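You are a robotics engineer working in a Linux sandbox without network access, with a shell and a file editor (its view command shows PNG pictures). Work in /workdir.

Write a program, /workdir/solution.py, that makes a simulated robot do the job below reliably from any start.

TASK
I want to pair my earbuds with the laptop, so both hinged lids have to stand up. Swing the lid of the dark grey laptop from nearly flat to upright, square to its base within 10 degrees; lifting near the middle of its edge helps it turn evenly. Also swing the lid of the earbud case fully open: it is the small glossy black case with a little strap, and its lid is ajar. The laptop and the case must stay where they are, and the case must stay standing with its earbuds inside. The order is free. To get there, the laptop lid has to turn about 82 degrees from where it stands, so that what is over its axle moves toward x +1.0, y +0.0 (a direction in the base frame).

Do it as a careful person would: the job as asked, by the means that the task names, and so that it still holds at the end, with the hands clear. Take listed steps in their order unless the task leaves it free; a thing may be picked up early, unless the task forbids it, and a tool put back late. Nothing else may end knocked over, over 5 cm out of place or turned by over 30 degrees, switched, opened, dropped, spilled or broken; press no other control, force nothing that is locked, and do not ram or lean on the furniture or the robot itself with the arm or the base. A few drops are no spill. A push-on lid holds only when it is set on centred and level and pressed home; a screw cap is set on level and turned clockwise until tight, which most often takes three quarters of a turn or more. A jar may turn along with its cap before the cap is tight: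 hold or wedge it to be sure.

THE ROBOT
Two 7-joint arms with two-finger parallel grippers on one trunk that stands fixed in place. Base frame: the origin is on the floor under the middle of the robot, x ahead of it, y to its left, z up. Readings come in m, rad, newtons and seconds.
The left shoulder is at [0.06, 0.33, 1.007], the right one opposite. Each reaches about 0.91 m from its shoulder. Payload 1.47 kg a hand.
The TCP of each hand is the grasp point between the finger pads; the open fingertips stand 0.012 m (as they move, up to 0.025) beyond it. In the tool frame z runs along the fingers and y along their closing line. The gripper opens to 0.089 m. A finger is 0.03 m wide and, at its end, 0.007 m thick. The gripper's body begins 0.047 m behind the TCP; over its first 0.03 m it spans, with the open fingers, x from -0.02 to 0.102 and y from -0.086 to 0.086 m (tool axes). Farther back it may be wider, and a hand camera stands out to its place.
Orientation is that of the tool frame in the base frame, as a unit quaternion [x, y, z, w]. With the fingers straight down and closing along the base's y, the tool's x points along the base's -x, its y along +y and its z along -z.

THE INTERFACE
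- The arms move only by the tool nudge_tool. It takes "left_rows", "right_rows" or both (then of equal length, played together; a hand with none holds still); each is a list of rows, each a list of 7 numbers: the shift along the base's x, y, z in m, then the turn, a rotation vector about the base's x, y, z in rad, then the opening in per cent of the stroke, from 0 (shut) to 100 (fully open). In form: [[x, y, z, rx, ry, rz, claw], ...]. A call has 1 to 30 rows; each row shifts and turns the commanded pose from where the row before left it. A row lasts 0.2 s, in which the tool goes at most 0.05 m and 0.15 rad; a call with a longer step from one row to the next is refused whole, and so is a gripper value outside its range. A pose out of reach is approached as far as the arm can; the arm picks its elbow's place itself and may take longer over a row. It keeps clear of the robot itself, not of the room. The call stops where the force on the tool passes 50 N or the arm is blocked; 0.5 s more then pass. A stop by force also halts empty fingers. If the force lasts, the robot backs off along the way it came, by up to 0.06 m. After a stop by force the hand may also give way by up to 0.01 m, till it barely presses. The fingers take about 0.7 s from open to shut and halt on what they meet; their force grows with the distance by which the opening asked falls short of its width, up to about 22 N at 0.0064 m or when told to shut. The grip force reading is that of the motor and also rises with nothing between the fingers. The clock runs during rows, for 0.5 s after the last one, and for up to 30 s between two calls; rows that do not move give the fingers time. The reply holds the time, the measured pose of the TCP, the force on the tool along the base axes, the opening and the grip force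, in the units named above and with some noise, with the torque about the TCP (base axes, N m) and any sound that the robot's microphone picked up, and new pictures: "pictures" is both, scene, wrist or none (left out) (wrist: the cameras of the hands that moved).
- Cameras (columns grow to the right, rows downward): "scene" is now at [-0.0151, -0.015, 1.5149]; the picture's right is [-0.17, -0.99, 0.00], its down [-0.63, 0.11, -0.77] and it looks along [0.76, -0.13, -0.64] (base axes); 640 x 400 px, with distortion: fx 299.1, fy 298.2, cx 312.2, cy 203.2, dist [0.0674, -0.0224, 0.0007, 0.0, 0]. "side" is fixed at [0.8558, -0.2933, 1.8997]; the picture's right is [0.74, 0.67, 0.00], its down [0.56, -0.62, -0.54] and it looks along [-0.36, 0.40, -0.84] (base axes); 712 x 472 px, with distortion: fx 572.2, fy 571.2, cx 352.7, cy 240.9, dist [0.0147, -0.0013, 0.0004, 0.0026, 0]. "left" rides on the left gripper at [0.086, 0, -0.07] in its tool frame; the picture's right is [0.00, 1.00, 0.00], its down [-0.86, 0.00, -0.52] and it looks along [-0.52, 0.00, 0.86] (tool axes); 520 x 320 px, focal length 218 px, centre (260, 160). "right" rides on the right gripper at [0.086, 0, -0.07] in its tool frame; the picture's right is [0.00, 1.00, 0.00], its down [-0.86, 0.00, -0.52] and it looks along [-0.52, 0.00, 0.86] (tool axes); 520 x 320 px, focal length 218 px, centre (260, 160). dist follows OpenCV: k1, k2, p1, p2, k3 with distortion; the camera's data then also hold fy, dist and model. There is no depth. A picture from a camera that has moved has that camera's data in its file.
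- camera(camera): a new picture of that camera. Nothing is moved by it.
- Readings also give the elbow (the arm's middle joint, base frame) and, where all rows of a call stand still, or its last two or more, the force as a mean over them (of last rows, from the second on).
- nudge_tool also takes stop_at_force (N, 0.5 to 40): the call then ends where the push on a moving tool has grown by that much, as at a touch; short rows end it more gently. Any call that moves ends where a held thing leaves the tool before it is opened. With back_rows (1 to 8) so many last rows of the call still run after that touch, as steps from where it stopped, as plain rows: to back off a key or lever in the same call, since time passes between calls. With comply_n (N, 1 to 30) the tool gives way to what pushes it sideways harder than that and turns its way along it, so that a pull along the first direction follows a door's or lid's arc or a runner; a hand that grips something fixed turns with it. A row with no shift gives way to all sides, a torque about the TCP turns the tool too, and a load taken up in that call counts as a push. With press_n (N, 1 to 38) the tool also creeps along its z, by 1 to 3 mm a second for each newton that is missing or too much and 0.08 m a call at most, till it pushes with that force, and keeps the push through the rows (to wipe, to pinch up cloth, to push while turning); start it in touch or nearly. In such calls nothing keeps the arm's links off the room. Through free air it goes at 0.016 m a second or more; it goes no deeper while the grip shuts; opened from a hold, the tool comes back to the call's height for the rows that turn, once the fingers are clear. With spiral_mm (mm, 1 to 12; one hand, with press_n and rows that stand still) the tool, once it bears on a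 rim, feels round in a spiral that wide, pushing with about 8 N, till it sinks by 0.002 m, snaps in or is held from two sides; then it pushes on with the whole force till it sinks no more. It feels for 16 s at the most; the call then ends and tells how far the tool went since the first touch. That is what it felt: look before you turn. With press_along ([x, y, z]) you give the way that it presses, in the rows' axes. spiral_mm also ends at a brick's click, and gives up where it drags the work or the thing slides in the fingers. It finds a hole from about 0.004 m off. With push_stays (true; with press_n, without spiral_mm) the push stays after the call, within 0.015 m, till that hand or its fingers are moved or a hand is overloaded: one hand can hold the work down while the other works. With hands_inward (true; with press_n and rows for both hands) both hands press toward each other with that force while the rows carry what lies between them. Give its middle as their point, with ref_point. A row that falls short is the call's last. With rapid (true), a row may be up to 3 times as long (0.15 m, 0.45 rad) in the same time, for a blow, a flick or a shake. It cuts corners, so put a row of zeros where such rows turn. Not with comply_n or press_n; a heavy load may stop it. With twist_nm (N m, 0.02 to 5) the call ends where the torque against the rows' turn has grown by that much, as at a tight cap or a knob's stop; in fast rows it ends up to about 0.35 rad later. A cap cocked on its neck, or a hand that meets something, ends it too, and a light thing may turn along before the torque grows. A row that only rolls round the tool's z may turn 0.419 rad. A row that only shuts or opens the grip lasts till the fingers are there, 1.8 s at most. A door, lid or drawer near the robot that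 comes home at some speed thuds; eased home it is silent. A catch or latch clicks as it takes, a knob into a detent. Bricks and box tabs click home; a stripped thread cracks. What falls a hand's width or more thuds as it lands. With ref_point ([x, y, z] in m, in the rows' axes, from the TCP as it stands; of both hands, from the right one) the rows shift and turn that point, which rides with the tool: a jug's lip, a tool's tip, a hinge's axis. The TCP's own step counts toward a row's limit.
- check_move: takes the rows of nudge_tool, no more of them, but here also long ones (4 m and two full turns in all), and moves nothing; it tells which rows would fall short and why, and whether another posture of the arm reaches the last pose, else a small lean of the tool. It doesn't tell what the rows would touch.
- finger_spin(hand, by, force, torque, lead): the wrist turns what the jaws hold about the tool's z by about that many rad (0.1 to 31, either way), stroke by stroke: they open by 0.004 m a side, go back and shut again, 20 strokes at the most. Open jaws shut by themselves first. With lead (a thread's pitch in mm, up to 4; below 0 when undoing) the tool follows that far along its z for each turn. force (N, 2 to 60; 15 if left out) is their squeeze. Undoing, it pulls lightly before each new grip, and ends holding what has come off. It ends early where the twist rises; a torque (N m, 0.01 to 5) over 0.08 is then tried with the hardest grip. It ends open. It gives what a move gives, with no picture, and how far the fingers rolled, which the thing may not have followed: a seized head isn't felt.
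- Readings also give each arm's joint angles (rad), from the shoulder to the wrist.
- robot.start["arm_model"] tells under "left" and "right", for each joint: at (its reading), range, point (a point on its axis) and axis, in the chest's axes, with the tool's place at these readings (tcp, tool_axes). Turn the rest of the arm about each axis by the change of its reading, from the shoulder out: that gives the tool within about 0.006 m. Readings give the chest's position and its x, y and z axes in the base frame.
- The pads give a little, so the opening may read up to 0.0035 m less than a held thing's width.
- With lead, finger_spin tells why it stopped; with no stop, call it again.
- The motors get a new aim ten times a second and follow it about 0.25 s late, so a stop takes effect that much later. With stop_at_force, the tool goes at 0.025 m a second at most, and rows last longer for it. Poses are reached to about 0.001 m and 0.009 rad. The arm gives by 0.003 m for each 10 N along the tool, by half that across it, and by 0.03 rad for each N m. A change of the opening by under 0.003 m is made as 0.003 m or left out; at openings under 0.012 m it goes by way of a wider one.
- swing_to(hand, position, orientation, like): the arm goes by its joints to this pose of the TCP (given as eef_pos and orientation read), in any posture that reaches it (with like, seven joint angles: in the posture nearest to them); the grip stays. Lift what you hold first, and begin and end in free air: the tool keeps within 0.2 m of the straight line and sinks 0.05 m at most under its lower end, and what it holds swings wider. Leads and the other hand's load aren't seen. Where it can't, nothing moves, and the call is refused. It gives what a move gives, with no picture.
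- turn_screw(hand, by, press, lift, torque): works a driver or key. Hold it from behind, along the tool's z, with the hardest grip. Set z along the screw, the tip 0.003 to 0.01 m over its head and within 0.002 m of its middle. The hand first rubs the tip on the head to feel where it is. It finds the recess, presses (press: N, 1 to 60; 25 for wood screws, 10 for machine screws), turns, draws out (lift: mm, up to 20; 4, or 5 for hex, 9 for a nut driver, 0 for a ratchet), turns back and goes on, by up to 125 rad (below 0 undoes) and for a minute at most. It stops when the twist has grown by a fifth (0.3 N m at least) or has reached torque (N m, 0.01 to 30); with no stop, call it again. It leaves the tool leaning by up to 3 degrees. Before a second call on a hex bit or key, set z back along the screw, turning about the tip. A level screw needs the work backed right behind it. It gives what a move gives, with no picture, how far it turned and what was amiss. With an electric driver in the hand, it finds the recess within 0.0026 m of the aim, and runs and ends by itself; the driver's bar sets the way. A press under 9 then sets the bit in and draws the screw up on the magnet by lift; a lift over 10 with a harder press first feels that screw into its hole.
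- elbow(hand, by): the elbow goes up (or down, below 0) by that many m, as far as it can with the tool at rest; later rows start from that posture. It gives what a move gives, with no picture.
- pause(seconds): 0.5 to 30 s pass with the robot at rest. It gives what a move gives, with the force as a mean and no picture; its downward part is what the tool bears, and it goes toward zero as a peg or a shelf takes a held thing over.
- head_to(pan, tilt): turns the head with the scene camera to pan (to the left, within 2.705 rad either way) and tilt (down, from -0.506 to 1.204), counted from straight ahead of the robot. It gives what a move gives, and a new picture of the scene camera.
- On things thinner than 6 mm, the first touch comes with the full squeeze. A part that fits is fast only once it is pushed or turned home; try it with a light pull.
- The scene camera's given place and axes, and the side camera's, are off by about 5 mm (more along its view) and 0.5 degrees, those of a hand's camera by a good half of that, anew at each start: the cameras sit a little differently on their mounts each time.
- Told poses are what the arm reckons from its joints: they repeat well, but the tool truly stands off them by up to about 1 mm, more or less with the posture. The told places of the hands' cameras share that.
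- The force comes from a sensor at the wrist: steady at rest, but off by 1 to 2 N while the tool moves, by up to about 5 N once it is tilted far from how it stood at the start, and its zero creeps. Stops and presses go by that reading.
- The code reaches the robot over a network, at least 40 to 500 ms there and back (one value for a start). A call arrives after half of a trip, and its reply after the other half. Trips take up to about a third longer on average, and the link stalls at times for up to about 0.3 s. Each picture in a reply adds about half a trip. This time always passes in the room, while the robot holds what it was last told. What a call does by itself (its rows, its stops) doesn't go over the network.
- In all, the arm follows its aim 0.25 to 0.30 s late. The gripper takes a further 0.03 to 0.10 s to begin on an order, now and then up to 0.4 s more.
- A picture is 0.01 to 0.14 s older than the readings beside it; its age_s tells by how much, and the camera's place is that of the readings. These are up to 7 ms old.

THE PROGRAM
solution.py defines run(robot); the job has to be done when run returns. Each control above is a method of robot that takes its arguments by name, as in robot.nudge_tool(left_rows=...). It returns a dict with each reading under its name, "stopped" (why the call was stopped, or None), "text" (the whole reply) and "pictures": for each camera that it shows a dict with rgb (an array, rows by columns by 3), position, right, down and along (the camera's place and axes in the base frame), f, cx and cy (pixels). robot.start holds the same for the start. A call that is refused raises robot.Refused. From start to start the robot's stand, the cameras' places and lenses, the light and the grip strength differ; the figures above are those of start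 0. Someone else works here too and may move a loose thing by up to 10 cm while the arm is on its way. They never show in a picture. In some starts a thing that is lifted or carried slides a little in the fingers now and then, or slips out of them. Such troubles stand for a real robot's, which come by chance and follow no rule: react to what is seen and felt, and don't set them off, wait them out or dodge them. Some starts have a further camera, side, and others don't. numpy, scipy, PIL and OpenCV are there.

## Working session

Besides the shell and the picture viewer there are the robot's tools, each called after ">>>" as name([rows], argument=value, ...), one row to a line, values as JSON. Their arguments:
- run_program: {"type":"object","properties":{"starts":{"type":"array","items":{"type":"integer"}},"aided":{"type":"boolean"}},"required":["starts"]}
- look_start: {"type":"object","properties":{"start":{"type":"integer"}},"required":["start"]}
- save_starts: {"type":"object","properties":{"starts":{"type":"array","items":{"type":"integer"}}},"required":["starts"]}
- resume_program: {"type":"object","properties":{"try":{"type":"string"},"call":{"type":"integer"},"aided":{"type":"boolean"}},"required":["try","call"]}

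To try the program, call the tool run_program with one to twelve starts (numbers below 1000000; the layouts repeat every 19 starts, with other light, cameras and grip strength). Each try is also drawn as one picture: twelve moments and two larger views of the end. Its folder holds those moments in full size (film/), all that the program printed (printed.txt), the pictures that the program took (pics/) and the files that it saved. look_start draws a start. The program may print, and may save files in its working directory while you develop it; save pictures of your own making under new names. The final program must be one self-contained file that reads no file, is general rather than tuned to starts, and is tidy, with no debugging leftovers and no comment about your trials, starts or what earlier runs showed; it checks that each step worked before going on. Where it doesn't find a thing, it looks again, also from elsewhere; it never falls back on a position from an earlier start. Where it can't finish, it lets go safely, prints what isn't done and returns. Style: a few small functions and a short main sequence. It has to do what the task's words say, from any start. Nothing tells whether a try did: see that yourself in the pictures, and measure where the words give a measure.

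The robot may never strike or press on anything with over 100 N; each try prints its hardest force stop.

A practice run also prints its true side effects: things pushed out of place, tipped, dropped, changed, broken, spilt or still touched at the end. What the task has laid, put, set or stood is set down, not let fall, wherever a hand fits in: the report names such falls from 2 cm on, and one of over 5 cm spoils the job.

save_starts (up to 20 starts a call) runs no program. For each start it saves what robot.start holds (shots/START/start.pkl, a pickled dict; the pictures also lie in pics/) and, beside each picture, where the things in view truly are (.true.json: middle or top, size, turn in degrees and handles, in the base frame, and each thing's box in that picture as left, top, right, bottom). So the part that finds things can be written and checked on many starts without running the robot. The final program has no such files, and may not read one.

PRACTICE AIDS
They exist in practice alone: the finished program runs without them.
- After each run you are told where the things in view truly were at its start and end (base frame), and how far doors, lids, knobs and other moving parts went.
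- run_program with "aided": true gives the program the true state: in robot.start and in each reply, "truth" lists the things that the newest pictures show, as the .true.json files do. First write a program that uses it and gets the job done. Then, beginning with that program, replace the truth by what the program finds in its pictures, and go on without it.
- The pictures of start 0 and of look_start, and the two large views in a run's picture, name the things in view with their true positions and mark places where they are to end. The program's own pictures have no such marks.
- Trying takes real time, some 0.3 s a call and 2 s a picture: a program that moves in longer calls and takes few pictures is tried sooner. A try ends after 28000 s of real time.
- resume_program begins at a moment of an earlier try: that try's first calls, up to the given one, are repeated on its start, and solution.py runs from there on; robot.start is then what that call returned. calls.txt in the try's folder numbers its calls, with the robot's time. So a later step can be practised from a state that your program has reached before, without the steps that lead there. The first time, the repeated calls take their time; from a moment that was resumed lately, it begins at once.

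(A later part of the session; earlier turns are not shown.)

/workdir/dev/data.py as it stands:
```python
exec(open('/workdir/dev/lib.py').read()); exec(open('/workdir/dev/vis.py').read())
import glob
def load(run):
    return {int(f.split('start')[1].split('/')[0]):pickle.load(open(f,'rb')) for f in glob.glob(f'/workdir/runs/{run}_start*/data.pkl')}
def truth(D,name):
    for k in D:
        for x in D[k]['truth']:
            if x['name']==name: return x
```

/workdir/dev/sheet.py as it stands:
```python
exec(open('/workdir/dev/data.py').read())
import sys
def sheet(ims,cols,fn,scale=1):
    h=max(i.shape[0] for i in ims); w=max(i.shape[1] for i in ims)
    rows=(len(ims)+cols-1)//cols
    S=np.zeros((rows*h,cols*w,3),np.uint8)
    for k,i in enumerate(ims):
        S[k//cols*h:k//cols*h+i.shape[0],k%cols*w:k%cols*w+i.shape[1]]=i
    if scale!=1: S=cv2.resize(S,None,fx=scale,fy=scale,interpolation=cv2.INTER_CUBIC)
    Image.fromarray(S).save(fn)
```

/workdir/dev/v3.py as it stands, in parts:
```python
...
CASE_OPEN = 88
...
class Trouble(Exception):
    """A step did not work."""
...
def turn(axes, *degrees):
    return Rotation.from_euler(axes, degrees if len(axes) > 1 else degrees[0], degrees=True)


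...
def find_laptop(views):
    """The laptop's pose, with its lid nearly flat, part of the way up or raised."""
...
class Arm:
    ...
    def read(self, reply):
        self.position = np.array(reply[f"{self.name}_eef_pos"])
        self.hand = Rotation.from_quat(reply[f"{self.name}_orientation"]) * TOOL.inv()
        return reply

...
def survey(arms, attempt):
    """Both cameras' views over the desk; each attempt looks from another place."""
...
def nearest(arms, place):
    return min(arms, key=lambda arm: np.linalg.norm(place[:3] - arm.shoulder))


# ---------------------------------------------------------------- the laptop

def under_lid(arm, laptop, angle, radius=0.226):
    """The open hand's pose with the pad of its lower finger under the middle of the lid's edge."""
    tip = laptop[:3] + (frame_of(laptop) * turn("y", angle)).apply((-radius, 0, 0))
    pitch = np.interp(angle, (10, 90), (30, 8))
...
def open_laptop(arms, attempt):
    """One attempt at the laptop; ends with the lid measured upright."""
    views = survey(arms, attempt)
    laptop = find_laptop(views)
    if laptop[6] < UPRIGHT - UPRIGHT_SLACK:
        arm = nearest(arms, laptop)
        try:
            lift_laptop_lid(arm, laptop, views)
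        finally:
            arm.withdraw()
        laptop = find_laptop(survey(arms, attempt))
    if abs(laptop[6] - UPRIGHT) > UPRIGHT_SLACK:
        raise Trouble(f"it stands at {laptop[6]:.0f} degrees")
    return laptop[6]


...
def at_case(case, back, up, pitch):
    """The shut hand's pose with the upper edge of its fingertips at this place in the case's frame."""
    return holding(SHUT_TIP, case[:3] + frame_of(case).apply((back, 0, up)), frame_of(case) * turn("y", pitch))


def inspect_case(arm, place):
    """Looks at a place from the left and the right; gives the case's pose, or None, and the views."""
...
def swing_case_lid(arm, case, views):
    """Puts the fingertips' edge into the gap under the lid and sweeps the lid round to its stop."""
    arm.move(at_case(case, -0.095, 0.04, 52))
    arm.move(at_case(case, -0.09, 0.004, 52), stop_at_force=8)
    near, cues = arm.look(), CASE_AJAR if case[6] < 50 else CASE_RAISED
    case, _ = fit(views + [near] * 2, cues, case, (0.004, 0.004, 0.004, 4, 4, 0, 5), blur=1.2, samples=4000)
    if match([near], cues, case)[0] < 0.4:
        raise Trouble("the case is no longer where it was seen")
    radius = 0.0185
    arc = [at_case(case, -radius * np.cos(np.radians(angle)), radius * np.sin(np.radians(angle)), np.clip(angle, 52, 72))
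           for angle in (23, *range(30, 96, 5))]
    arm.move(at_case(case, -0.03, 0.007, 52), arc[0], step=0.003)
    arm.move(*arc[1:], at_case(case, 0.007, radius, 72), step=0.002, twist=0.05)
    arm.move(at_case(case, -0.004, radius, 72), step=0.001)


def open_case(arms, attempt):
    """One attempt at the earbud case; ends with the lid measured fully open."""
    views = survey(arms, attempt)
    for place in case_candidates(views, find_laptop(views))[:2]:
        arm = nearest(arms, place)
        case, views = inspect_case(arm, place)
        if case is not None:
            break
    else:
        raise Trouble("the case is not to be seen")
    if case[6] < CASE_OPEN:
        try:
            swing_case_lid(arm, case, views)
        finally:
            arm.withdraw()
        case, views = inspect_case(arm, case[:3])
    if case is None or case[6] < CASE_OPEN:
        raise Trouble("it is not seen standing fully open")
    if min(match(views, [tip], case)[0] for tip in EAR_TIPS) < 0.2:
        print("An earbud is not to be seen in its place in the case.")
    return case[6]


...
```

```bash
cd /workdir && cp dev/v3.py solution.py && python - <<'EOF'
s=open('solution.py').read()
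def rep(a,b):
    global s
    assert s.count(a)==1,(a,s.count(a))
    s=s.replace(a,b)
rep('''    return min(arms, key=lambda arm: np.linalg.norm(place[:3] - arm.shoulder))
''','''    return min(arms, key=lambda arm: np.linalg.norm(place[:3] - arm.shoulder))


def report_shift(name, before, after):
    shift = np.linalg.norm(after[:3] - before[:3])
    if shift > 0.02:
        print(f"The {name} has not stayed in its place: it has shifted by {shift:.3f} m.")
''')
rep('''        laptop = find_laptop(survey(arms, attempt))
''','''        before, laptop = laptop, find_laptop(survey(arms, attempt))
        report_shift("laptop", before, laptop)
''')
rep('''        case, views = inspect_case(arm, case[:3])
    if case is None or case[6] < CASE_OPEN:
        raise Trouble("it is not seen standing fully open")
''','''        before = case
        case, views = inspect_case(arm, before[:3])
        if case is None or case[6] < CASE_OPEN:
            raise Trouble("it is not seen standing fully open")
        report_shift("earbud case", before, case)
''')
rep('''    arc = [at_case(case, -radius * np.cos(np.radians(angle)), radius * np.sin(np.radians(angle)), np.clip(angle, 52, 72))
           for angle in (23, *range(30, 96, 5))]
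''','''    arc = [at_case(case, *turn("z", -angle).apply((-radius, 0, 0))[:2], np.clip(angle, 52, 72))
           for angle in (23, *range(30, 96, 5))]
''') if False else None
rep('''    radius = 0.0185
    arc = [at_case(case, -radius * np.cos(np.radians(angle)), radius * np.sin(np.radians(angle)), np.clip(angle, 52, 72))
           for angle in (23, *range(30, 96, 5))]
''','''    radius, angles = 0.0185, np.radians([23, *range(30, 96, 5)])
    arc = [at_case(case, -radius * np.cos(a), radius * np.sin(a), np.clip(np.degrees(a), 52, 72)) for a in angles]
''')
open('solution.py','w').write(s); open('dev/v4.py','w').write(s)
EOF
python -c "import solution"; awk 'length>120{print FILENAME": "FNR" long"}' solution.py; grep -n "print(" solution.py; sed -n '152,178p;262,400p' solution.py
```

```text
266:        print(f"The {name} has not stayed in its place: it has shifted by {shift:.3f} m.")
375:        print("An earbud is not to be seen in its place in the case.")
386:                print(f"The {name} stands at {job(arms, attempt):.0f} degrees.")
389:                print(f"The {name}: {trouble}.")
391:            print(f"Not done: the {name} is not open.")
def find_laptop(views):
    """The laptop's pose, with its lid nearly flat, part of the way up or raised."""
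    fits = [fit(views, cues, (0.8, 0, 0.92, 0, 0, 0, lid), (0.2, 0.3, 0.12, 25, 0, 0, span), blur=4)
            for cues, lid, span in ((LAPTOP_LOW, 8, 0), (LAPTOP_LOW, 32, 20), (LAPTOP_RAISED, 75, 35))]
    laptop, score = max(fits, key=lambda found: found[1])
    if score < 0.35:
        raise Trouble("the laptop is not to be seen")
    return laptop


def case_candidates(views, laptop):
    """Places of small things that stand alone beside or before the laptop, the most case-like first."""
    back, side = np.mgrid[-0.4:0.1:0.005, -0.67:0.67:0.005]
    around = (back > -0.31) & (back < 0.03) & (np.abs(side) < 0.6) & ((np.abs(side) > 0.2) | (back < -0.27))
    places = laptop[:3] + np.dstack([back, side, 0 * back + 0.028]) @ frame_of(laptop).inv().as_matrix()
    details = [np.abs(view.sample("light", 0.8, places) - view.sample("light", 4, places)) for view in views]
    busy = np.nan_to_num(np.fmin.reduce([gaussian_filter(np.nan_to_num(d), 2.5) + 0 * d for d in details]))
    ring = np.abs(np.hypot(*np.mgrid[-14:15, -14:15]) - 13) < 0.5
    alone = busy / (cv2.filter2D(busy, -1, ring / ring.sum()) + 0.03)
    peaks = around & (alone > 1) & (alone == maximum_filter(alone, 15))
    order = np.argsort(-alone[peaks])[:8]
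    spots, reach = places[peaks][order], (0.03, 0.03, 0.01, 35, 22, 0, 0)
    likeness = [fit(views, CASE_AJAR, (*spot, 0, 0, 0, 30), reach, blur=1.5, samples=6000)[1] for spot in spots]
    return spots[np.argsort(-alone[peaks][order] * likeness)]


# ---------------------------------------------------------------- moving

def report_shift(name, before, after):
    shift = np.linalg.norm(after[:3] - before[:3])
    if shift > 0.02:
        print(f"The {name} has not stayed in its place: it has shifted by {shift:.3f} m.")


# ---------------------------------------------------------------- the laptop

def under_lid(arm, laptop, angle, radius=0.226):
    """The open hand's pose with the pad of its lower finger under the middle of the lid's edge."""
    tip = laptop[:3] + (frame_of(laptop) * turn("y", angle)).apply((-radius, 0, 0))
    pitch = np.interp(angle, (10, 90), (30, 8))
    slew = np.degrees(np.arctan(np.tan(np.radians(arm.bearing(tip) - laptop[3])) * np.cos(np.radians(pitch))))
    hand = turn("ZYZ", laptop[3], pitch, slew) * turn("x", 90 * arm.side)
    return holding((0.012, -0.0445 * arm.side, -0.015), tip, hand)


def lift_laptop_lid(arm, laptop, views):
    """Slides one finger under the lid's edge and carries the lid along its arc."""
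    entry = max(laptop[6] / 2, laptop[6] - 5)
    before, hand = under_lid(arm, laptop, entry, 0.276)
    arm.swing((before + (-0.02, 0, 0.135), hand), ELBOW_UP_ROLLED)
    arm.grip(100)
    arm.move((before + (0, 0, 0.006), hand))
    near = arm.look()
    cues = LAPTOP_LOW + [TRACKPAD] if laptop[6] < 38 else LAPTOP_RAISED + [LID_FRONT]
    laptop, _ = fit(views + [near], cues, laptop, (0.008, 0.008, 0.008, 2, 0, 0, 2), samples=4000)
    if max(match([near], part, laptop)[0] for part in (LAPTOP_GAP, [KEYS], [SCREEN])) < 0.3:
        raise Trouble("the laptop is no longer where it was seen")
    entry = max(laptop[6] / 2, laptop[6] - 5)
    arm.move(under_lid(arm, laptop, entry, 0.276), under_lid(arm, laptop, entry), step=0.005, stop_at_force=4)
    arc = [under_lid(arm, laptop, angle) for angle in np.linspace(entry, UPRIGHT, 16)[1:]]
    arm.move(*arc, step=0.012, stop_at_force=15)


def open_laptop(arms, attempt):
    """One attempt at the laptop; ends with the lid measured upright."""
    views = survey(arms, attempt)
    laptop = find_laptop(views)
    if laptop[6] < UPRIGHT - UPRIGHT_SLACK:
        arm = nearest(arms, laptop)
        try:
            lift_laptop_lid(arm, laptop, views)
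        finally:
            arm.withdraw()
        before, laptop = laptop, find_laptop(survey(arms, attempt))
        report_shift("laptop", before, laptop)
    if abs(laptop[6] - UPRIGHT) > UPRIGHT_SLACK:
        raise Trouble(f"it stands at {laptop[6]:.0f} degrees")
    return laptop[6]


# ---------------------------------------------------------------- the earbud case

def at_case(case, back, up, pitch):
    """The shut hand's pose with the upper edge of its fingertips at this place in the case's frame."""
    return holding(SHUT_TIP, case[:3] + frame_of(case).apply((back, 0, up)), frame_of(case) * turn("y", pitch))


def inspect_case(arm, place):
    """Looks at a place from the left and the right; gives the case's pose, or None, and the views."""
    yaw = arm.bearing(place)
    poses = [holding(CAMERA, place - turn("ZY", yaw + aside, 54).apply((0.22, 0, 0)), turn("ZY", yaw, 52))
             for aside in (30, -30)]
    arm.swing((poses[0][0] + (0, 0, 0.07), poses[0][1]), ELBOW_UP)
    views = []
    for pose in poses:
        arm.move(pose)
        views.append(arm.look())
    arm.withdraw()
    fits = [fit(views, cues, (*place, 0, 0, 0, lid), (0.03, 0.03, 0.012, 40, 25, 0, span), blur=3)
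            for cues, lid, span in ((CASE_AJAR, 30, 10), (CASE_RAISED, 80, 25))]
    case, score = max(fits, key=lambda found: found[1])
    return (case if score > 0.45 else None), views


def swing_case_lid(arm, case, views):
    """Puts the fingertips' edge into the gap under the lid and sweeps the lid round to its stop."""
    arm.move(at_case(case, -0.095, 0.04, 52))
    arm.move(at_case(case, -0.09, 0.004, 52), stop_at_force=8)
    near, cues = arm.look(), CASE_AJAR if case[6] < 50 else CASE_RAISED
    case, _ = fit(views + [near] * 2, cues, case, (0.004, 0.004, 0.004, 4, 4, 0, 5), blur=1.2, samples=4000)
    if match([near], cues, case)[0] < 0.4:
        raise Trouble("the case is no longer where it was seen")
    radius, angles = 0.0185, np.radians([23, *range(30, 96, 5)])
    arc = [at_case(case, -radius * np.cos(a), radius * np.sin(a), np.clip(np.degrees(a), 52, 72)) for a in angles]
    arm.move(at_case(case, -0.03, 0.007, 52), arc[0], step=0.003)
    arm.move(*arc[1:], at_case(case, 0.007, radius, 72), step=0.002, twist=0.05)
    arm.move(at_case(case, -0.004, radius, 72), step=0.001)


def open_case(arms, attempt):
    """One attempt at the earbud case; ends with the lid measured fully open."""
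    views = survey(arms, attempt)
    for place in case_candidates(views, find_laptop(views))[:2]:
        arm = nearest(arms, place)
        case, views = inspect_case(arm, place)
        if case is not None:
            break
    else:
        raise Trouble("the case is not to be seen")
    if case[6] < CASE_OPEN:
        try:
            swing_case_lid(arm, case, views)
        finally:
            arm.withdraw()
        before = case
        case, views = inspect_case(arm, before[:3])
        if case is None or case[6] < CASE_OPEN:
            raise Trouble("it is not seen standing fully open")
        report_shift("earbud case", before, case)
    if min(match(views, [tip], case)[0] for tip in EAR_TIPS) < 0.2:
        print("An earbud is not to be seen in its place in the case.")
    return case[6]


# ---------------------------------------------------------------- the job

def run(robot):
    arms = [Arm(robot, "left"), Arm(robot, "right")]
    for name, job in (("laptop's lid", open_laptop), ("earbud case's lid", open_case)):
        for attempt in range(len(STATIONS)):
            try:
                print(f"The {name} stands at {job(arms, attempt):.0f} degrees.")
                break
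            except (Trouble, robot.Refused) as trouble:
                print(f"The {name}: {trouble}.")
        else:
            print(f"Not done: the {name} is not open.")
```

>>> run_program(starts=[100,101,102,103,104,105,106,107,108,109,110,111])

```text
start 100: the program ran to its end; ended at 134 s after 53 calls; force stops 0; side effects: none; picture: runs/019_start100/film.png
truly, at the start (base frame, m): laptop lid middle [0.682, -0.1, 0.965], turned to 8.3 degrees (shut 0.0, open 125.0); earbud case lid middle [0.656, 0.239, 0.99], turned to 29.9 degrees (shut 0.0, open 95.0)
truly, at the end (base frame, m): laptop lid middle [0.801, -0.1, 1.068], turned to 88.5 degrees (shut 0.0, open 125.0); earbud case lid middle [0.676, 0.237, 0.986], turned to 95.0 degrees (shut 0.0, open 95.0); left earbud middle [0.651, 0.243, 0.963], turned -86.0 degrees; right earbud middle [0.651, 0.221, 0.969], turned -88.0 degrees; earbud case middle [0.65, 0.22, 0.948], turned -91.0 degrees; left control key middle [0.53, -0.353, 0.948], slid to -0.0 (shut 0.0, open 0.002); function key middle [0.53, -0.377, 0.948], slid to -0.0 (shut 0.0, open 0.002); left shift key middle [0.55, -0.361, 0.949], slid to -0.0 (shut 0.0, open 0.002); left alt key middle [0.53, -0.401, 0.948], slid to -0.0 (shut 0.0, open 0.002); caps lock key middle [0.571, -0.357, 0.95], slid to -0.0 (shut 0.0, open 0.002); z key middle [0.55, -0.392, 0.949], slid to -0.0 (shut 0.0, open 0.002); a key middle [0.571, -0.383, 0.95], slid to -0.0 (shut 0.0, open 0.002); tab key middle [0.592, -0.354, 0.952], slid to -0.0 (shut 0.0, open 0.002); x key middle [0.55, -0.411, 0.949], slid to -0.0 (shut 0.0, open 0.002); s key middle [0.571, -0.401, 0.95], slid to -0.0 (shut 0.0, open 0.002); q key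 middle [0.592, -0.377, 0.952], slid to -0.0 (shut 0.0, open 0.002)
truly, parts that move: laptop lid turns from 0 (shut) to 125 (open) degrees: 8.3 at the start, 8.3 to 88.5 on the way, 88.5 at the end; earbud case lid turns from 0 (shut) to 95 (open) degrees: 29.9 at the start, 29.7 to 95 on the way, 95 at the end; left control key slides from 0 (shut) to 2 (open) mm: -0 at the start, -0 to -0 on the way, -0 at the end; function key slides from 0 (shut) to 2 (open) mm: -0 at the start, -0 to -0 on the way, -0 at the end; left shift key slides from 0 (shut) to 2 (open) mm: -0 at the start, -0 to -0 on the way, -0 at the end; left alt key slides from 0 (shut) to 2 (open) mm: -0 at the start, -0 to -0 on the way, -0 at the end; caps lock key slides from 0 (shut) to 2 (open) mm: -0 at the start, -0 to -0 on the way, -0 at the end; z key slides from 0 (shut) to 2 (open) mm: -0 at the start, -0 to -0 on the way, -0 at the end
The laptop's lid stands at 88 degrees.
The earbud case's lid stands at 93 degrees.

start 101: the program ran to its end; ended at 145 s after 53 calls; force stops 0; side effects: none; picture: runs/019_start101/film.png
truly, at the start (base frame, m): laptop lid middle [0.732, -0.05, 0.965], turned to 8.3 degrees (shut 0.0, open 125.0); earbud case lid middle [0.706, 0.289, 0.99], turned to 29.9 degrees (shut 0.0, open 95.0)
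truly, at the end (base frame, m): laptop lid middle [0.854, -0.05, 1.068], turned to 89.7 degrees (shut 0.0, open 125.0); earbud case lid middle [0.726, 0.287, 0.986], turned to 95.0 degrees (shut 0.0, open 95.0); left earbud middle [0.701, 0.293, 0.963], turned -86.0 degrees; right earbud middle [0.701, 0.271, 0.969], turned -88.0 degrees; earbud case middle [0.7, 0.27, 0.948], turned -90.0 degrees; left control key middle [0.58, -0.303, 0.948], slid to -0.0 (shut 0.0, open 0.002); function key middle [0.58, -0.327, 0.948], slid to -0.0 (shut 0.0, open 0.002); left alt key middle [0.58, -0.351, 0.948], slid to -0.0 (shut 0.0, open 0.002); left shift key middle [0.6, -0.311, 0.949], slid to -0.0 (shut 0.0, open 0.002); z key middle [0.6, -0.342, 0.949], slid to -0.0 (shut 0.0, open 0.002); caps lock key middle [0.621, -0.307, 0.95], slid to -0.0 (shut 0.0, open 0.002); x key middle [0.6, -0.361, 0.949], slid to -0.0 (shut 0.0, open 0.002); a key middle [0.621, -0.333, 0.95], slid to -0.0 (shut 0.0, open 0.002); c key middle [0.6, -0.379, 0.949], slid to -0.0 (shut 0.0, open 0.002); s key middle [0.621, -0.351, 0.95], slid to -0.0 (shut 0.0, open 0.002); tab key middle [0.642, -0.304, 0.952], slid to -0.0 (shut 0.0, open 0.002)
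truly, parts that move: laptop lid turns from 0 (shut) to 125 (open) degrees: 8.3 at the start, 8.3 to 89.7 on the way, 89.7 at the end; earbud case lid turns from 0 (shut) to 95 (open) degrees: 29.9 at the start, 29.7 to 95 on the way, 95 at the end; left control key slides from 0 (shut) to 2 (open) mm: -0 at the start, -0 to -0 on the way, -0 at the end; function key slides from 0 (shut) to 2 (open) mm: -0 at the start, -0 to -0 on the way, -0 at the end; left alt key slides from 0 (shut) to 2 (open) mm: -0 at the start, -0 to -0 on the way, -0 at the end; left shift key slides from 0 (shut) to 2 (open) mm: -0 at the start, -0 to -0 on the way, -0 at the end; z key slides from 0 (shut) to 2 (open) mm: -0 at the start, -0 to -0 on the way, -0 at the end; caps lock key slides from 0 (shut) to 2 (open) mm: -0 at the start, -0 to -0 on the way, -0 at the end
The laptop's lid stands at 90 degrees.
The earbud case's lid stands at 93 degrees.

start 102: the program ran to its end; ended at 142 s after 53 calls; force stops 0; side effects: none; picture: runs/019_start102/film.png
truly, at the start (base frame, m): laptop lid middle [0.632, -0.1, 0.965], turned to 8.3 degrees (shut 0.0, open 125.0); earbud case lid middle [0.606, 0.239, 0.99], turned to 29.9 degrees (shut 0.0, open 95.0)
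truly, at the end (base frame, m): laptop lid middle [0.754, -0.1, 1.068], turned to 89.7 degrees (shut 0.0, open 125.0); earbud case lid middle [0.626, 0.237, 0.986], turned to 95.0 degrees (shut 0.0, open 95.0); left earbud middle [0.601, 0.243, 0.963], turned -86.0 degrees; right earbud middle [0.601, 0.221, 0.969], turned -88.0 degrees; earbud case middle [0.6, 0.22, 0.948], turned -91.0 degrees; left control key middle [0.48, -0.353, 0.948], slid to -0.0 (shut 0.0, open 0.002); function key middle [0.48, -0.377, 0.948], slid to -0.0 (shut 0.0, open 0.002); left shift key middle [0.5, -0.361, 0.949], slid to -0.0 (shut 0.0, open 0.002); caps lock key middle [0.521, -0.357, 0.95], slid to -0.0 (shut 0.0, open 0.002); left alt key middle [0.48, -0.401, 0.948], slid to -0.0 (shut 0.0, open 0.002); z key middle [0.5, -0.392, 0.949], slid to -0.0 (shut 0.0, open 0.002); tab key middle [0.542, -0.354, 0.952], slid to -0.0 (shut 0.0, open 0.002); a key middle [0.521, -0.383, 0.95], slid to -0.0 (shut 0.0, open 0.002); x key middle [0.5, -0.411, 0.949], slid to -0.0 (shut 0.0, open 0.002); q key middle [0.542, -0.377, 0.952], slid to -0.0 (shut 0.0, open 0.002); backtick key middle [0.563, -0.349, 0.953], slid to -0.0 (shut 0.0, open 0.002)
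truly, parts that move: laptop lid turns from 0 (shut) to 125 (open) degrees: 8.3 at the start, 8.3 to 89.7 on the way, 89.7 at the end; earbud case lid turns from 0 (shut) to 95 (open) degrees: 29.9 at the start, 29.7 to 95 on the way, 95 at the end; left control key slides from 0 (shut) to 2 (open) mm: -0 at the start, -0 to -0 on the way, -0 at the end; function key slides from 0 (shut) to 2 (open) mm: -0 at the start, -0 to -0 on the way, -0 at the end; left shift key slides from 0 (shut) to 2 (open) mm: -0 at the start, -0 to -0 on the way, -0 at the end; caps lock key slides from 0 (shut) to 2 (open) mm: -0 at the start, -0 to -0 on the way, -0 at the end; left alt key slides from 0 (shut) to 2 (open) mm: -0 at the start, -0 to -0 on the way, -0 at the end; z key slides from 0 (shut) to 2 (open) mm: -0 at the start, -0 to -0 on the way, -0 at the end
The laptop's lid stands at 90 degrees.
The earbud case's lid stands at 95 degrees.

start 103: the program ran to its end; ended at 153 s after 53 calls; force stops 0; side effects: none; picture: runs/019_start103/film.png
truly, at the start (base frame, m): laptop lid middle [0.682, -0.1, 0.965], turned to 8.3 degrees (shut 0.0, open 125.0); earbud case lid middle [0.656, 0.239, 0.99], turned to 29.9 degrees (shut 0.0, open 95.0)
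truly, at the end (base frame, m): laptop lid middle [0.805, -0.1, 1.068], turned to 90.6 degrees (shut 0.0, open 125.0); earbud case lid middle [0.676, 0.237, 0.986], turned to 95.0 degrees (shut 0.0, open 95.0); left earbud middle [0.651, 0.243, 0.963], turned -87.0 degrees; right earbud middle [0.651, 0.221, 0.969], turned -88.0 degrees; earbud case middle [0.65, 0.22, 0.948], turned -91.0 degrees; left control key middle [0.53, -0.353, 0.948], slid to -0.0 (shut 0.0, open 0.002); function key middle [0.53, -0.377, 0.948], slid to -0.0 (shut 0.0, open 0.002); left shift key middle [0.55, -0.361, 0.949], slid to -0.0 (shut 0.0, open 0.002); left alt key middle [0.53, -0.401, 0.948], slid to -0.0 (shut 0.0, open 0.002); caps lock key middle [0.571, -0.357, 0.95], slid to -0.0 (shut 0.0, open 0.002); z key middle [0.55, -0.392, 0.949], slid to -0.0 (shut 0.0, open 0.002); a key middle [0.571, -0.383, 0.95], slid to -0.0 (shut 0.0, open 0.002); tab key middle [0.592, -0.354, 0.952], slid to -0.0 (shut 0.0, open 0.002); x key middle [0.55, -0.411, 0.949], slid to -0.0 (shut 0.0, open 0.002); s key middle [0.571, -0.401, 0.95], slid to -0.0 (shut 0.0, open 0.002); q key middle [0.592, -0.377, 0.952], slid to -0.0 (shut 0.0, open 0.002)
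truly, parts that move: laptop lid turns from 0 (shut) to 125 (open) degrees: 8.3 at the start, 8.3 to 90.6 on the way, 90.6 at the end; earbud case lid turns from 0 (shut) to 95 (open) degrees: 29.9 at the start, 29.7 to 95 on the way, 95 at the end; left control key slides from 0 (shut) to 2 (open) mm: -0 at the start, -0 to -0 on the way, -0 at the end; function key slides from 0 (shut) to 2 (open) mm: -0 at the start, -0 to -0 on the way, -0 at the end; left shift key slides from 0 (shut) to 2 (open) mm: -0 at the start, -0 to -0 on the way, -0 at the end; left alt key slides from 0 (shut) to 2 (open) mm: -0 at the start, -0 to -0 on the way, -0 at the end; caps lock key slides from 0 (shut) to 2 (open) mm: -0 at the start, -0 to -0 on the way, -0 at the end; z key slides from 0 (shut) to 2 (open) mm: -0 at the start, -0 to -0 on the way, -0 at the end
The laptop's lid stands at 88 degrees.
The earbud case's lid stands at 93 degrees.

start 104: the program ran to its end; ended at 136 s after 53 calls; force stops 0; side effects: none; picture: runs/019_start104/film.png
truly, at the start (base frame, m): laptop lid middle [0.632, -0.1, 0.965], turned to 8.3 degrees (shut 0.0, open 125.0); earbud case lid middle [0.606, 0.239, 0.99], turned to 29.9 degrees (shut 0.0, open 95.0)
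truly, at the end (base frame, m): laptop lid middle [0.755, -0.1, 1.068], turned to 90.2 degrees (shut 0.0, open 125.0); earbud case lid middle [0.626, 0.237, 0.986], turned to 95.0 degrees (shut 0.0, open 95.0); left earbud middle [0.601, 0.243, 0.963], turned -87.0 degrees; right earbud middle [0.601, 0.222, 0.969], turned -88.0 degrees; earbud case middle [0.6, 0.22, 0.948], turned -91.0 degrees; left control key middle [0.48, -0.353, 0.948], slid to -0.0 (shut 0.0, open 0.002); function key middle [0.48, -0.377, 0.948], slid to -0.0 (shut 0.0, open 0.002); left shift key middle [0.5, -0.361, 0.949], slid to -0.0 (shut 0.0, open 0.002); caps lock key middle [0.521, -0.357, 0.95], slid to -0.0 (shut 0.0, open 0.002); left alt key middle [0.48, -0.401, 0.948], slid to -0.0 (shut 0.0, open 0.002); z key middle [0.5, -0.392, 0.949], slid to -0.0 (shut 0.0, open 0.002); tab key middle [0.542, -0.354, 0.952], slid to -0.0 (shut 0.0, open 0.002); a key middle [0.521, -0.383, 0.95], slid to -0.0 (shut 0.0, open 0.002); x key middle [0.5, -0.411, 0.949], slid to -0.0 (shut 0.0, open 0.002); q key middle [0.542, -0.377, 0.952], slid to -0.0 (shut 0.0, open 0.002); backtick key middle [0.563, -0.349, 0.953], slid to -0.0 (shut 0.0, open 0.002)
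truly, parts that move: laptop lid turns from 0 (shut) to 125 (open) degrees: 8.3 at the start, 8.3 to 90.2 on the way, 90.2 at the end; earbud case lid turns from 0 (shut) to 95 (open) degrees: 29.9 at the start, 29.7 to 95 on the way, 95 at the end; left control key slides from 0 (shut) to 2 (open) mm: -0 at the start, -0 to -0 on the way, -0 at the end; function key slides from 0 (shut) to 2 (open) mm: -0 at the start, -0 to -0 on the way, -0 at the end; left shift key slides from 0 (shut) to 2 (open) mm: -0 at the start, -0 to -0 on the way, -0 at the end; caps lock key slides from 0 (shut) to 2 (open) mm: -0 at the start, -0 to -0 on the way, -0 at the end; left alt key slides from 0 (shut) to 2 (open) mm: -0 at the start, -0 to -0 on the way, -0 at the end; z key slides from 0 (shut) to 2 (open) mm: -0 at the start, -0 to -0 on the way, -0 at the end
The laptop's lid stands at 89 degrees.
The earbud case's lid stands at 95 degrees.

start 105: the program ran to its end; ended at 149 s after 53 calls; force stops 0; side effects: none; picture: runs/019_start105/film.png
truly, at the start (base frame, m): laptop lid middle [0.682, -0.1, 0.965], turned to 8.3 degrees (shut 0.0, open 125.0); earbud case lid middle [0.656, 0.239, 0.99], turned to 29.9 degrees (shut 0.0, open 95.0)
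truly, at the end (base frame, m): laptop lid middle [0.803, -0.1, 1.068], turned to 89.6 degrees (shut 0.0, open 125.0); earbud case lid middle [0.676, 0.237, 0.986], turned to 95.0 degrees (shut 0.0, open 95.0); left earbud middle [0.651, 0.243, 0.963], turned -86.0 degrees; right earbud middle [0.651, 0.221, 0.969], turned -88.0 degrees; earbud case middle [0.65, 0.22, 0.948], turned -91.0 degrees; left control key middle [0.53, -0.353, 0.948], slid to -0.0 (shut 0.0, open 0.002); function key middle [0.53, -0.377, 0.948], slid to -0.0 (shut 0.0, open 0.002); left shift key middle [0.55, -0.361, 0.949], slid to -0.0 (shut 0.0, open 0.002); left alt key middle [0.53, -0.401, 0.948], slid to -0.0 (shut 0.0, open 0.002); caps lock key middle [0.571, -0.357, 0.95], slid to -0.0 (shut 0.0, open 0.002); z key middle [0.55, -0.392, 0.949], slid to -0.0 (shut 0.0, open 0.002); a key middle [0.571, -0.383, 0.95], slid to -0.0 (shut 0.0, open 0.002); tab key middle [0.592, -0.354, 0.952], slid to -0.0 (shut 0.0, open 0.002); x key middle [0.55, -0.411, 0.949], slid to -0.0 (shut 0.0, open 0.002); s key middle [0.571, -0.401, 0.95], slid to -0.0 (shut 0.0, open 0.002); q key middle [0.592, -0.377, 0.952], slid to -0.0 (shut 0.0, open 0.002)
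truly, parts that move: laptop lid turns from 0 (shut) to 125 (open) degrees: 8.3 at the start, 8.3 to 89.6 on the way, 89.6 at the end; earbud case lid turns from 0 (shut) to 95 (open) degrees: 29.9 at the start, 29.7 to 95 on the way, 95 at the end; left control key slides from 0 (shut) to 2 (open) mm: -0 at the start, -0 to -0 on the way, -0 at the end; function key slides from 0 (shut) to 2 (open) mm: -0 at the start, -0 to -0 on the way, -0 at the end; left shift key slides from 0 (shut) to 2 (open) mm: -0 at the start, -0 to -0 on the way, -0 at the end; left alt key slides from 0 (shut) to 2 (open) mm: -0 at the start, -0 to -0 on the way, -0 at the end; caps lock key slides from 0 (shut) to 2 (open) mm: -0 at the start, -0 to -0 on the way, -0 at the end; z key slides from 0 (shut) to 2 (open) mm: -0 at the start, -0 to -0 on the way, -0 at the end
The laptop's lid stands at 90 degrees.
The earbud case's lid stands at 93 degrees.

start 106: the program ran to its end; ended at 137 s after 53 calls; force stops 0; side effects: none; picture: runs/019_start106/film.png
truly, at the start (base frame, m): laptop lid middle [0.632, -0.1, 0.965], turned to 8.3 degrees (shut 0.0, open 125.0); earbud case lid middle [0.606, 0.239, 0.99], turned to 29.9 degrees (shut 0.0, open 95.0)
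truly, at the end (base frame, m): laptop lid middle [0.757, -0.1, 1.067], turned to 91.2 degrees (shut 0.0, open 125.0); earbud case lid middle [0.626, 0.237, 0.986], turned to 95.0 degrees (shut 0.0, open 95.0); left earbud middle [0.601, 0.244, 0.963], turned -87.0 degrees; right earbud middle [0.601, 0.222, 0.969], turned -88.0 degrees; earbud case middle [0.6, 0.22, 0.948], turned -91.0 degrees; left control key middle [0.48, -0.353, 0.948], slid to -0.0 (shut 0.0, open 0.002); function key middle [0.48, -0.377, 0.948], slid to -0.0 (shut 0.0, open 0.002); left shift key middle [0.501, -0.361, 0.949], slid to -0.0 (shut 0.0, open 0.002); caps lock key middle [0.521, -0.357, 0.95], slid to -0.0 (shut 0.0, open 0.002); left alt key middle [0.48, -0.401, 0.948], slid to -0.0 (shut 0.0, open 0.002); z key middle [0.501, -0.392, 0.949], slid to -0.0 (shut 0.0, open 0.002); tab key middle [0.542, -0.354, 0.952], slid to -0.0 (shut 0.0, open 0.002); a key middle [0.521, -0.383, 0.95], slid to -0.0 (shut 0.0, open 0.002); x key middle [0.501, -0.41, 0.949], slid to -0.0 (shut 0.0, open 0.002); q key middle [0.542, -0.377, 0.952], slid to -0.0 (shut 0.0, open 0.002); backtick key middle [0.563, -0.349, 0.953], slid to -0.0 (shut 0.0, open 0.002)
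truly, parts that move: laptop lid turns from 0 (shut) to 125 (open) degrees: 8.3 at the start, 8.3 to 91.2 on the way, 91.2 at the end; earbud case lid turns from 0 (shut) to 95 (open) degrees: 29.9 at the start, 29.7 to 95 on the way, 95 at the end; left control key slides from 0 (shut) to 2 (open) mm: -0 at the start, -0 to -0 on the way, -0 at the end; function key slides from 0 (shut) to 2 (open) mm: -0 at the start, -0 to -0 on the way, -0 at the end; left shift key slides from 0 (shut) to 2 (open) mm: -0 at the start, -0 to -0 on the way, -0 at the end; caps lock key slides from 0 (shut) to 2 (open) mm: -0 at the start, -0 to -0 on the way, -0 at the end; left alt key slides from 0 (shut) to 2 (open) mm: -0 at the start, -0 to -0 on the way, -0 at the end; z key slides from 0 (shut) to 2 (open) mm: -0 at the start, -0 to -0 on the way, -0 at the end
The laptop's lid stands at 91 degrees.
The earbud case's lid stands at 94 degrees.

start 107: the program ran to its end; ended at 144 s after 53 calls; force stops 0; side effects: none; picture: runs/019_start107/film.png
truly, at the start (base frame, m): laptop lid middle [0.682, -0.1, 0.965], turned to 8.3 degrees (shut 0.0, open 125.0); earbud case lid middle [0.656, 0.239, 0.99], turned to 29.9 degrees (shut 0.0, open 95.0)
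truly, at the end (base frame, m): laptop lid middle [0.804, -0.1, 1.068], turned to 89.8 degrees (shut 0.0, open 125.0); earbud case lid middle [0.676, 0.237, 0.986], turned to 95.0 degrees (shut 0.0, open 95.0); left earbud middle [0.651, 0.243, 0.963], turned -87.0 degrees; right earbud middle [0.651, 0.221, 0.969], turned -88.0 degrees; earbud case middle [0.65, 0.22, 0.948], turned -91.0 degrees; left control key middle [0.53, -0.353, 0.948], slid to -0.0 (shut 0.0, open 0.002); function key middle [0.53, -0.377, 0.948], slid to -0.0 (shut 0.0, open 0.002); left shift key middle [0.55, -0.361, 0.949], slid to -0.0 (shut 0.0, open 0.002); left alt key middle [0.53, -0.401, 0.948], slid to -0.0 (shut 0.0, open 0.002); caps lock key middle [0.571, -0.357, 0.95], slid to -0.0 (shut 0.0, open 0.002); z key middle [0.55, -0.392, 0.949], slid to -0.0 (shut 0.0, open 0.002); a key middle [0.571, -0.383, 0.95], slid to -0.0 (shut 0.0, open 0.002); tab key middle [0.592, -0.354, 0.952], slid to -0.0 (shut 0.0, open 0.002); x key middle [0.55, -0.411, 0.949], slid to -0.0 (shut 0.0, open 0.002); s key middle [0.571, -0.401, 0.95], slid to -0.0 (shut 0.0, open 0.002); q key middle [0.592, -0.377, 0.952], slid to -0.0 (shut 0.0, open 0.002)
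truly, parts that move: laptop lid turns from 0 (shut) to 125 (open) degrees: 8.3 at the start, 8.3 to 89.8 on the way, 89.8 at the end; earbud case lid turns from 0 (shut) to 95 (open) degrees: 29.9 at the start, 29.7 to 95 on the way, 95 at the end; left control key slides from 0 (shut) to 2 (open) mm: -0 at the start, -0 to -0 on the way, -0 at the end; function key slides from 0 (shut) to 2 (open) mm: -0 at the start, -0 to -0 on the way, -0 at the end; left shift key slides from 0 (shut) to 2 (open) mm: -0 at the start, -0 to -0 on the way, -0 at the end; left alt key slides from 0 (shut) to 2 (open) mm: -0 at the start, -0 to -0 on the way, -0 at the end; caps lock key slides from 0 (shut) to 2 (open) mm: -0 at the start, -0 to -0 on the way, -0 at the end; z key slides from 0 (shut) to 2 (open) mm: -0 at the start, -0 to -0 on the way, -0 at the end
The laptop's lid stands at 89 degrees.
The earbud case's lid stands at 94 degrees.

start 108: the program ran to its end; ended at 156 s after 53 calls; force stops 0; side effects: none; picture: runs/019_start108/film.png
truly, at the start (base frame, m): laptop lid middle [0.682, -0.1, 0.965], turned to 8.3 degrees (shut 0.0, open 125.0); earbud case lid middle [0.656, 0.239, 0.99], turned to 29.9 degrees (shut 0.0, open 95.0)
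truly, at the end (base frame, m): laptop lid middle [0.803, -0.1, 1.068], turned to 89.7 degrees (shut 0.0, open 125.0); earbud case lid middle [0.676, 0.237, 0.986], turned to 95.0 degrees (shut 0.0, open 95.0); left earbud middle [0.651, 0.243, 0.963], turned -86.0 degrees; right earbud middle [0.651, 0.221, 0.969], turned -88.0 degrees; earbud case middle [0.65, 0.22, 0.948], turned -91.0 degrees; left control key middle [0.53, -0.353, 0.948], slid to -0.0 (shut 0.0, open 0.002); function key middle [0.53, -0.377, 0.948], slid to -0.0 (shut 0.0, open 0.002); left shift key middle [0.55, -0.361, 0.949], slid to -0.0 (shut 0.0, open 0.002); left alt key middle [0.53, -0.401, 0.948], slid to -0.0 (shut 0.0, open 0.002); caps lock key middle [0.571, -0.357, 0.95], slid to -0.0 (shut 0.0, open 0.002); z key middle [0.55, -0.392, 0.949], slid to -0.0 (shut 0.0, open 0.002); a key middle [0.571, -0.383, 0.95], slid to -0.0 (shut 0.0, open 0.002); tab key middle [0.592, -0.354, 0.952], slid to -0.0 (shut 0.0, open 0.002); x key middle [0.55, -0.411, 0.949], slid to -0.0 (shut 0.0, open 0.002); s key middle [0.571, -0.401, 0.95], slid to -0.0 (shut 0.0, open 0.002); q key middle [0.592, -0.377, 0.952], slid to -0.0 (shut 0.0, open 0.002)
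truly, parts that move: laptop lid turns from 0 (shut) to 125 (open) degrees: 8.3 at the start, 8.3 to 89.7 on the way, 89.7 at the end; earbud case lid turns from 0 (shut) to 95 (open) degrees: 29.9 at the start, 29.7 to 95 on the way, 95 at the end; left control key slides from 0 (shut) to 2 (open) mm: -0 at the start, -0 to -0 on the way, -0 at the end; function key slides from 0 (shut) to 2 (open) mm: -0 at the start, -0 to -0 on the way, -0 at the end; left shift key slides from 0 (shut) to 2 (open) mm: -0 at the start, -0 to -0 on the way, -0 at the end; left alt key slides from 0 (shut) to 2 (open) mm: -0 at the start, -0 to -0 on the way, -0 at the end; caps lock key slides from 0 (shut) to 2 (open) mm: -0 at the start, -0 to -0 on the way, -0 at the end; z key slides from 0 (shut) to 2 (open) mm: -0 at the start, -0 to -0 on the way, -0 at the end
The laptop's lid stands at 88 degrees.
The earbud case's lid stands at 94 degrees.

start 109: the program ran to its end; ended at 148 s after 53 calls; force stops 0; side effects: none; picture: runs/019_start109/film.png
truly, at the start (base frame, m): laptop lid middle [0.682, -0.1, 0.965], turned to 8.3 degrees (shut 0.0, open 125.0); earbud case lid middle [0.656, 0.239, 0.99], turned to 29.9 degrees (shut 0.0, open 95.0)
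truly, at the end (base frame, m): laptop lid middle [0.804, -0.1, 1.068], turned to 89.8 degrees (shut 0.0, open 125.0); earbud case lid middle [0.676, 0.238, 0.986], turned to 95.0 degrees (shut 0.0, open 95.0); left earbud middle [0.651, 0.243, 0.963], turned -86.0 degrees; right earbud middle [0.651, 0.222, 0.969], turned -88.0 degrees; earbud case middle [0.65, 0.22, 0.948], turned -91.0 degrees; left control key middle [0.53, -0.353, 0.948], slid to -0.0 (shut 0.0, open 0.002); function key middle [0.53, -0.377, 0.948], slid to -0.0 (shut 0.0, open 0.002); left shift key middle [0.551, -0.361, 0.949], slid to -0.0 (shut 0.0, open 0.002); left alt key middle [0.53, -0.401, 0.948], slid to -0.0 (shut 0.0, open 0.002); caps lock key middle [0.571, -0.357, 0.95], slid to -0.0 (shut 0.0, open 0.002); z key middle [0.551, -0.392, 0.949], slid to -0.0 (shut 0.0, open 0.002); a key middle [0.571, -0.383, 0.95], slid to -0.0 (shut 0.0, open 0.002); tab key middle [0.592, -0.354, 0.952], slid to -0.0 (shut 0.0, open 0.002); x key middle [0.551, -0.411, 0.949], slid to -0.0 (shut 0.0, open 0.002); s key middle [0.571, -0.401, 0.95], slid to -0.0 (shut 0.0, open 0.002); q key middle [0.592, -0.377, 0.952], slid to -0.0 (shut 0.0, open 0.002)
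truly, parts that move: laptop lid turns from 0 (shut) to 125 (open) degrees: 8.3 at the start, 8.3 to 89.8 on the way, 89.8 at the end; earbud case lid turns from 0 (shut) to 95 (open) degrees: 29.9 at the start, 29.7 to 95 on the way, 95 at the end; left control key slides from 0 (shut) to 2 (open) mm: -0 at the start, -0 to -0 on the way, -0 at the end; function key slides from 0 (shut) to 2 (open) mm: -0 at the start, -0 to -0 on the way, -0 at the end; left shift key slides from 0 (shut) to 2 (open) mm: -0 at the start, -0 to -0 on the way, -0 at the end; left alt key slides from 0 (shut) to 2 (open) mm: -0 at the start, -0 to -0 on the way, -0 at the end; caps lock key slides from 0 (shut) to 2 (open) mm: -0 at the start, -0 to -0 on the way, -0 at the end; z key slides from 0 (shut) to 2 (open) mm: -0 at the start, -0 to -0 on the way, -0 at the end
The laptop's lid stands at 91 degrees.
The earbud case's lid stands at 94 degrees.

start 110: the program ran to its end; ended at 138 s after 53 calls; force stops 0; side effects: none; picture: runs/019_start110/film.png
truly, at the start (base frame, m): laptop lid middle [0.682, -0.1, 0.965], turned to 8.3 degrees (shut 0.0, open 125.0); earbud case lid middle [0.656, 0.239, 0.99], turned to 29.9 degrees (shut 0.0, open 95.0)
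truly, at the end (base frame, m): laptop lid middle [0.806, -0.1, 1.068], turned to 90.6 degrees (shut 0.0, open 125.0); earbud case lid middle [0.676, 0.237, 0.986], turned to 95.0 degrees (shut 0.0, open 95.0); left earbud middle [0.651, 0.243, 0.963], turned -86.0 degrees; right earbud middle [0.651, 0.221, 0.969], turned -88.0 degrees; earbud case middle [0.65, 0.22, 0.948], turned -91.0 degrees; left control key middle [0.53, -0.353, 0.948], slid to -0.0 (shut 0.0, open 0.002); function key middle [0.53, -0.377, 0.948], slid to -0.0 (shut 0.0, open 0.002); left shift key middle [0.55, -0.361, 0.949], slid to -0.0 (shut 0.0, open 0.002); left alt key middle [0.53, -0.401, 0.948], slid to -0.0 (shut 0.0, open 0.002); caps lock key middle [0.571, -0.357, 0.95], slid to -0.0 (shut 0.0, open 0.002); z key middle [0.55, -0.392, 0.949], slid to -0.0 (shut 0.0, open 0.002); a key middle [0.571, -0.383, 0.95], slid to -0.0 (shut 0.0, open 0.002); tab key middle [0.592, -0.354, 0.952], slid to -0.0 (shut 0.0, open 0.002); x key middle [0.55, -0.411, 0.949], slid to -0.0 (shut 0.0, open 0.002); s key middle [0.571, -0.401, 0.95], slid to -0.0 (shut 0.0, open 0.002); q key middle [0.592, -0.377, 0.952], slid to -0.0 (shut 0.0, open 0.002)
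truly, parts that move: laptop lid turns from 0 (shut) to 125 (open) degrees: 8.3 at the start, 8.3 to 90.6 on the way, 90.6 at the end; earbud case lid turns from 0 (shut) to 95 (open) degrees: 29.9 at the start, 29.7 to 95 on the way, 95 at the end; left control key slides from 0 (shut) to 2 (open) mm: -0 at the start, -0 to -0 on the way, -0 at the end; function key slides from 0 (shut) to 2 (open) mm: -0 at the start, -0 to -0 on the way, -0 at the end; left shift key slides from 0 (shut) to 2 (open) mm: -0 at the start, -0 to -0 on the way, -0 at the end; left alt key slides from 0 (shut) to 2 (open) mm: -0 at the start, -0 to -0 on the way, -0 at the end; caps lock key slides from 0 (shut) to 2 (open) mm: -0 at the start, -0 to -0 on the way, -0 at the end; z key slides from 0 (shut) to 2 (open) mm: -0 at the start, -0 to -0 on the way, -0 at the end
The laptop's lid stands at 91 degrees.
The earbud case's lid stands at 94 degrees.

start 111: the program ran to its end; ended at 139 s after 53 calls; force stops 0; side effects: none; picture: runs/019_start111/film.png
truly, at the start (base frame, m): laptop lid middle [0.682, -0.1, 0.965], turned to 8.3 degrees (shut 0.0, open 125.0); earbud case lid middle [0.656, 0.239, 0.99], turned to 29.9 degrees (shut 0.0, open 95.0)
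truly, at the end (base frame, m): laptop lid middle [0.803, -0.1, 1.068], turned to 89.4 degrees (shut 0.0, open 125.0); earbud case lid middle [0.676, 0.237, 0.986], turned to 95.0 degrees (shut 0.0, open 95.0); left earbud middle [0.651, 0.243, 0.963], turned -87.0 degrees; right earbud middle [0.651, 0.222, 0.969], turned -88.0 degrees; earbud case middle [0.65, 0.22, 0.948], turned -91.0 degrees; left control key middle [0.53, -0.353, 0.948], slid to -0.0 (shut 0.0, open 0.002); function key middle [0.53, -0.377, 0.948], slid to -0.0 (shut 0.0, open 0.002); left shift key middle [0.55, -0.361, 0.949], slid to -0.0 (shut 0.0, open 0.002); left alt key middle [0.53, -0.401, 0.948], slid to -0.0 (shut 0.0, open 0.002); caps lock key middle [0.571, -0.357, 0.95], slid to -0.0 (shut 0.0, open 0.002); z key middle [0.55, -0.392, 0.949], slid to -0.0 (shut 0.0, open 0.002); a key middle [0.571, -0.383, 0.95], slid to -0.0 (shut 0.0, open 0.002); tab key middle [0.592, -0.354, 0.952], slid to -0.0 (shut 0.0, open 0.002); x key middle [0.55, -0.411, 0.949], slid to -0.0 (shut 0.0, open 0.002); s key middle [0.571, -0.401, 0.95], slid to -0.0 (shut 0.0, open 0.002); q key middle [0.592, -0.377, 0.952], slid to -0.0 (shut 0.0, open 0.002)
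truly, parts that move: laptop lid turns from 0 (shut) to 125 (open) degrees: 8.3 at the start, 8.3 to 89.4 on the way, 89.4 at the end; earbud case lid turns from 0 (shut) to 95 (open) degrees: 29.9 at the start, 29.7 to 95 on the way, 95 at the end; left control key slides from 0 (shut) to 2 (open) mm: -0 at the start, -0 to -0 on the way, -0 at the end; function key slides from 0 (shut) to 2 (open) mm: -0 at the start, -0 to -0 on the way, -0 at the end; left shift key slides from 0 (shut) to 2 (open) mm: -0 at the start, -0 to -0 on the way, -0 at the end; left alt key slides from 0 (shut) to 2 (open) mm: -0 at the start, -0 to -0 on the way, -0 at the end; caps lock key slides from 0 (shut) to 2 (open) mm: -0 at the start, -0 to -0 on the way, -0 at the end; z key slides from 0 (shut) to 2 (open) mm: -0 at the start, -0 to -0 on the way, -0 at the end
The laptop's lid stands at 89 degrees.
The earbud case's lid stands at 94 degrees.
```

```bash
cd /workdir && cmp solution.py runs/019_start111/solution.py && cmp solution.py dev/v4.py && echo same && grep -nE "open\(|truth|pickle|CUTS|inject" solution.py; cat runs/019_start*/printed.txt | sort | uniq -c
cat > dev/h1.py <<'EOF'
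exec(open('/workdir/dev/sheet.py').read())
import glob
ims=[]
for d in sorted(glob.glob('runs/019_start*')):
    f=sorted(x for x in glob.glob(d+'/pics/*.png') if '/000_' not in x)
    a=np.array(Image.open(f[4]).convert('RGB'))[0:160,60:380]
    b=np.array(Image.open(f[-1]).convert('RGB'))[0:160,60:220]
    ims.append(np.hstack([a,b]))
sheet(ims,3,'dev/h1.png',1)
EOF
python dev/h1.py
```

```text
same
      4 The earbud case's lid stands at 93 degrees.
      6 The earbud case's lid stands at 94 degrees.
      2 The earbud case's lid stands at 95 degrees.
      3 The laptop's lid stands at 88 degrees.
      3 The laptop's lid stands at 89 degrees.
      3 The laptop's lid stands at 90 degrees.
      3 The laptop's lid stands at 91 degrees.
```

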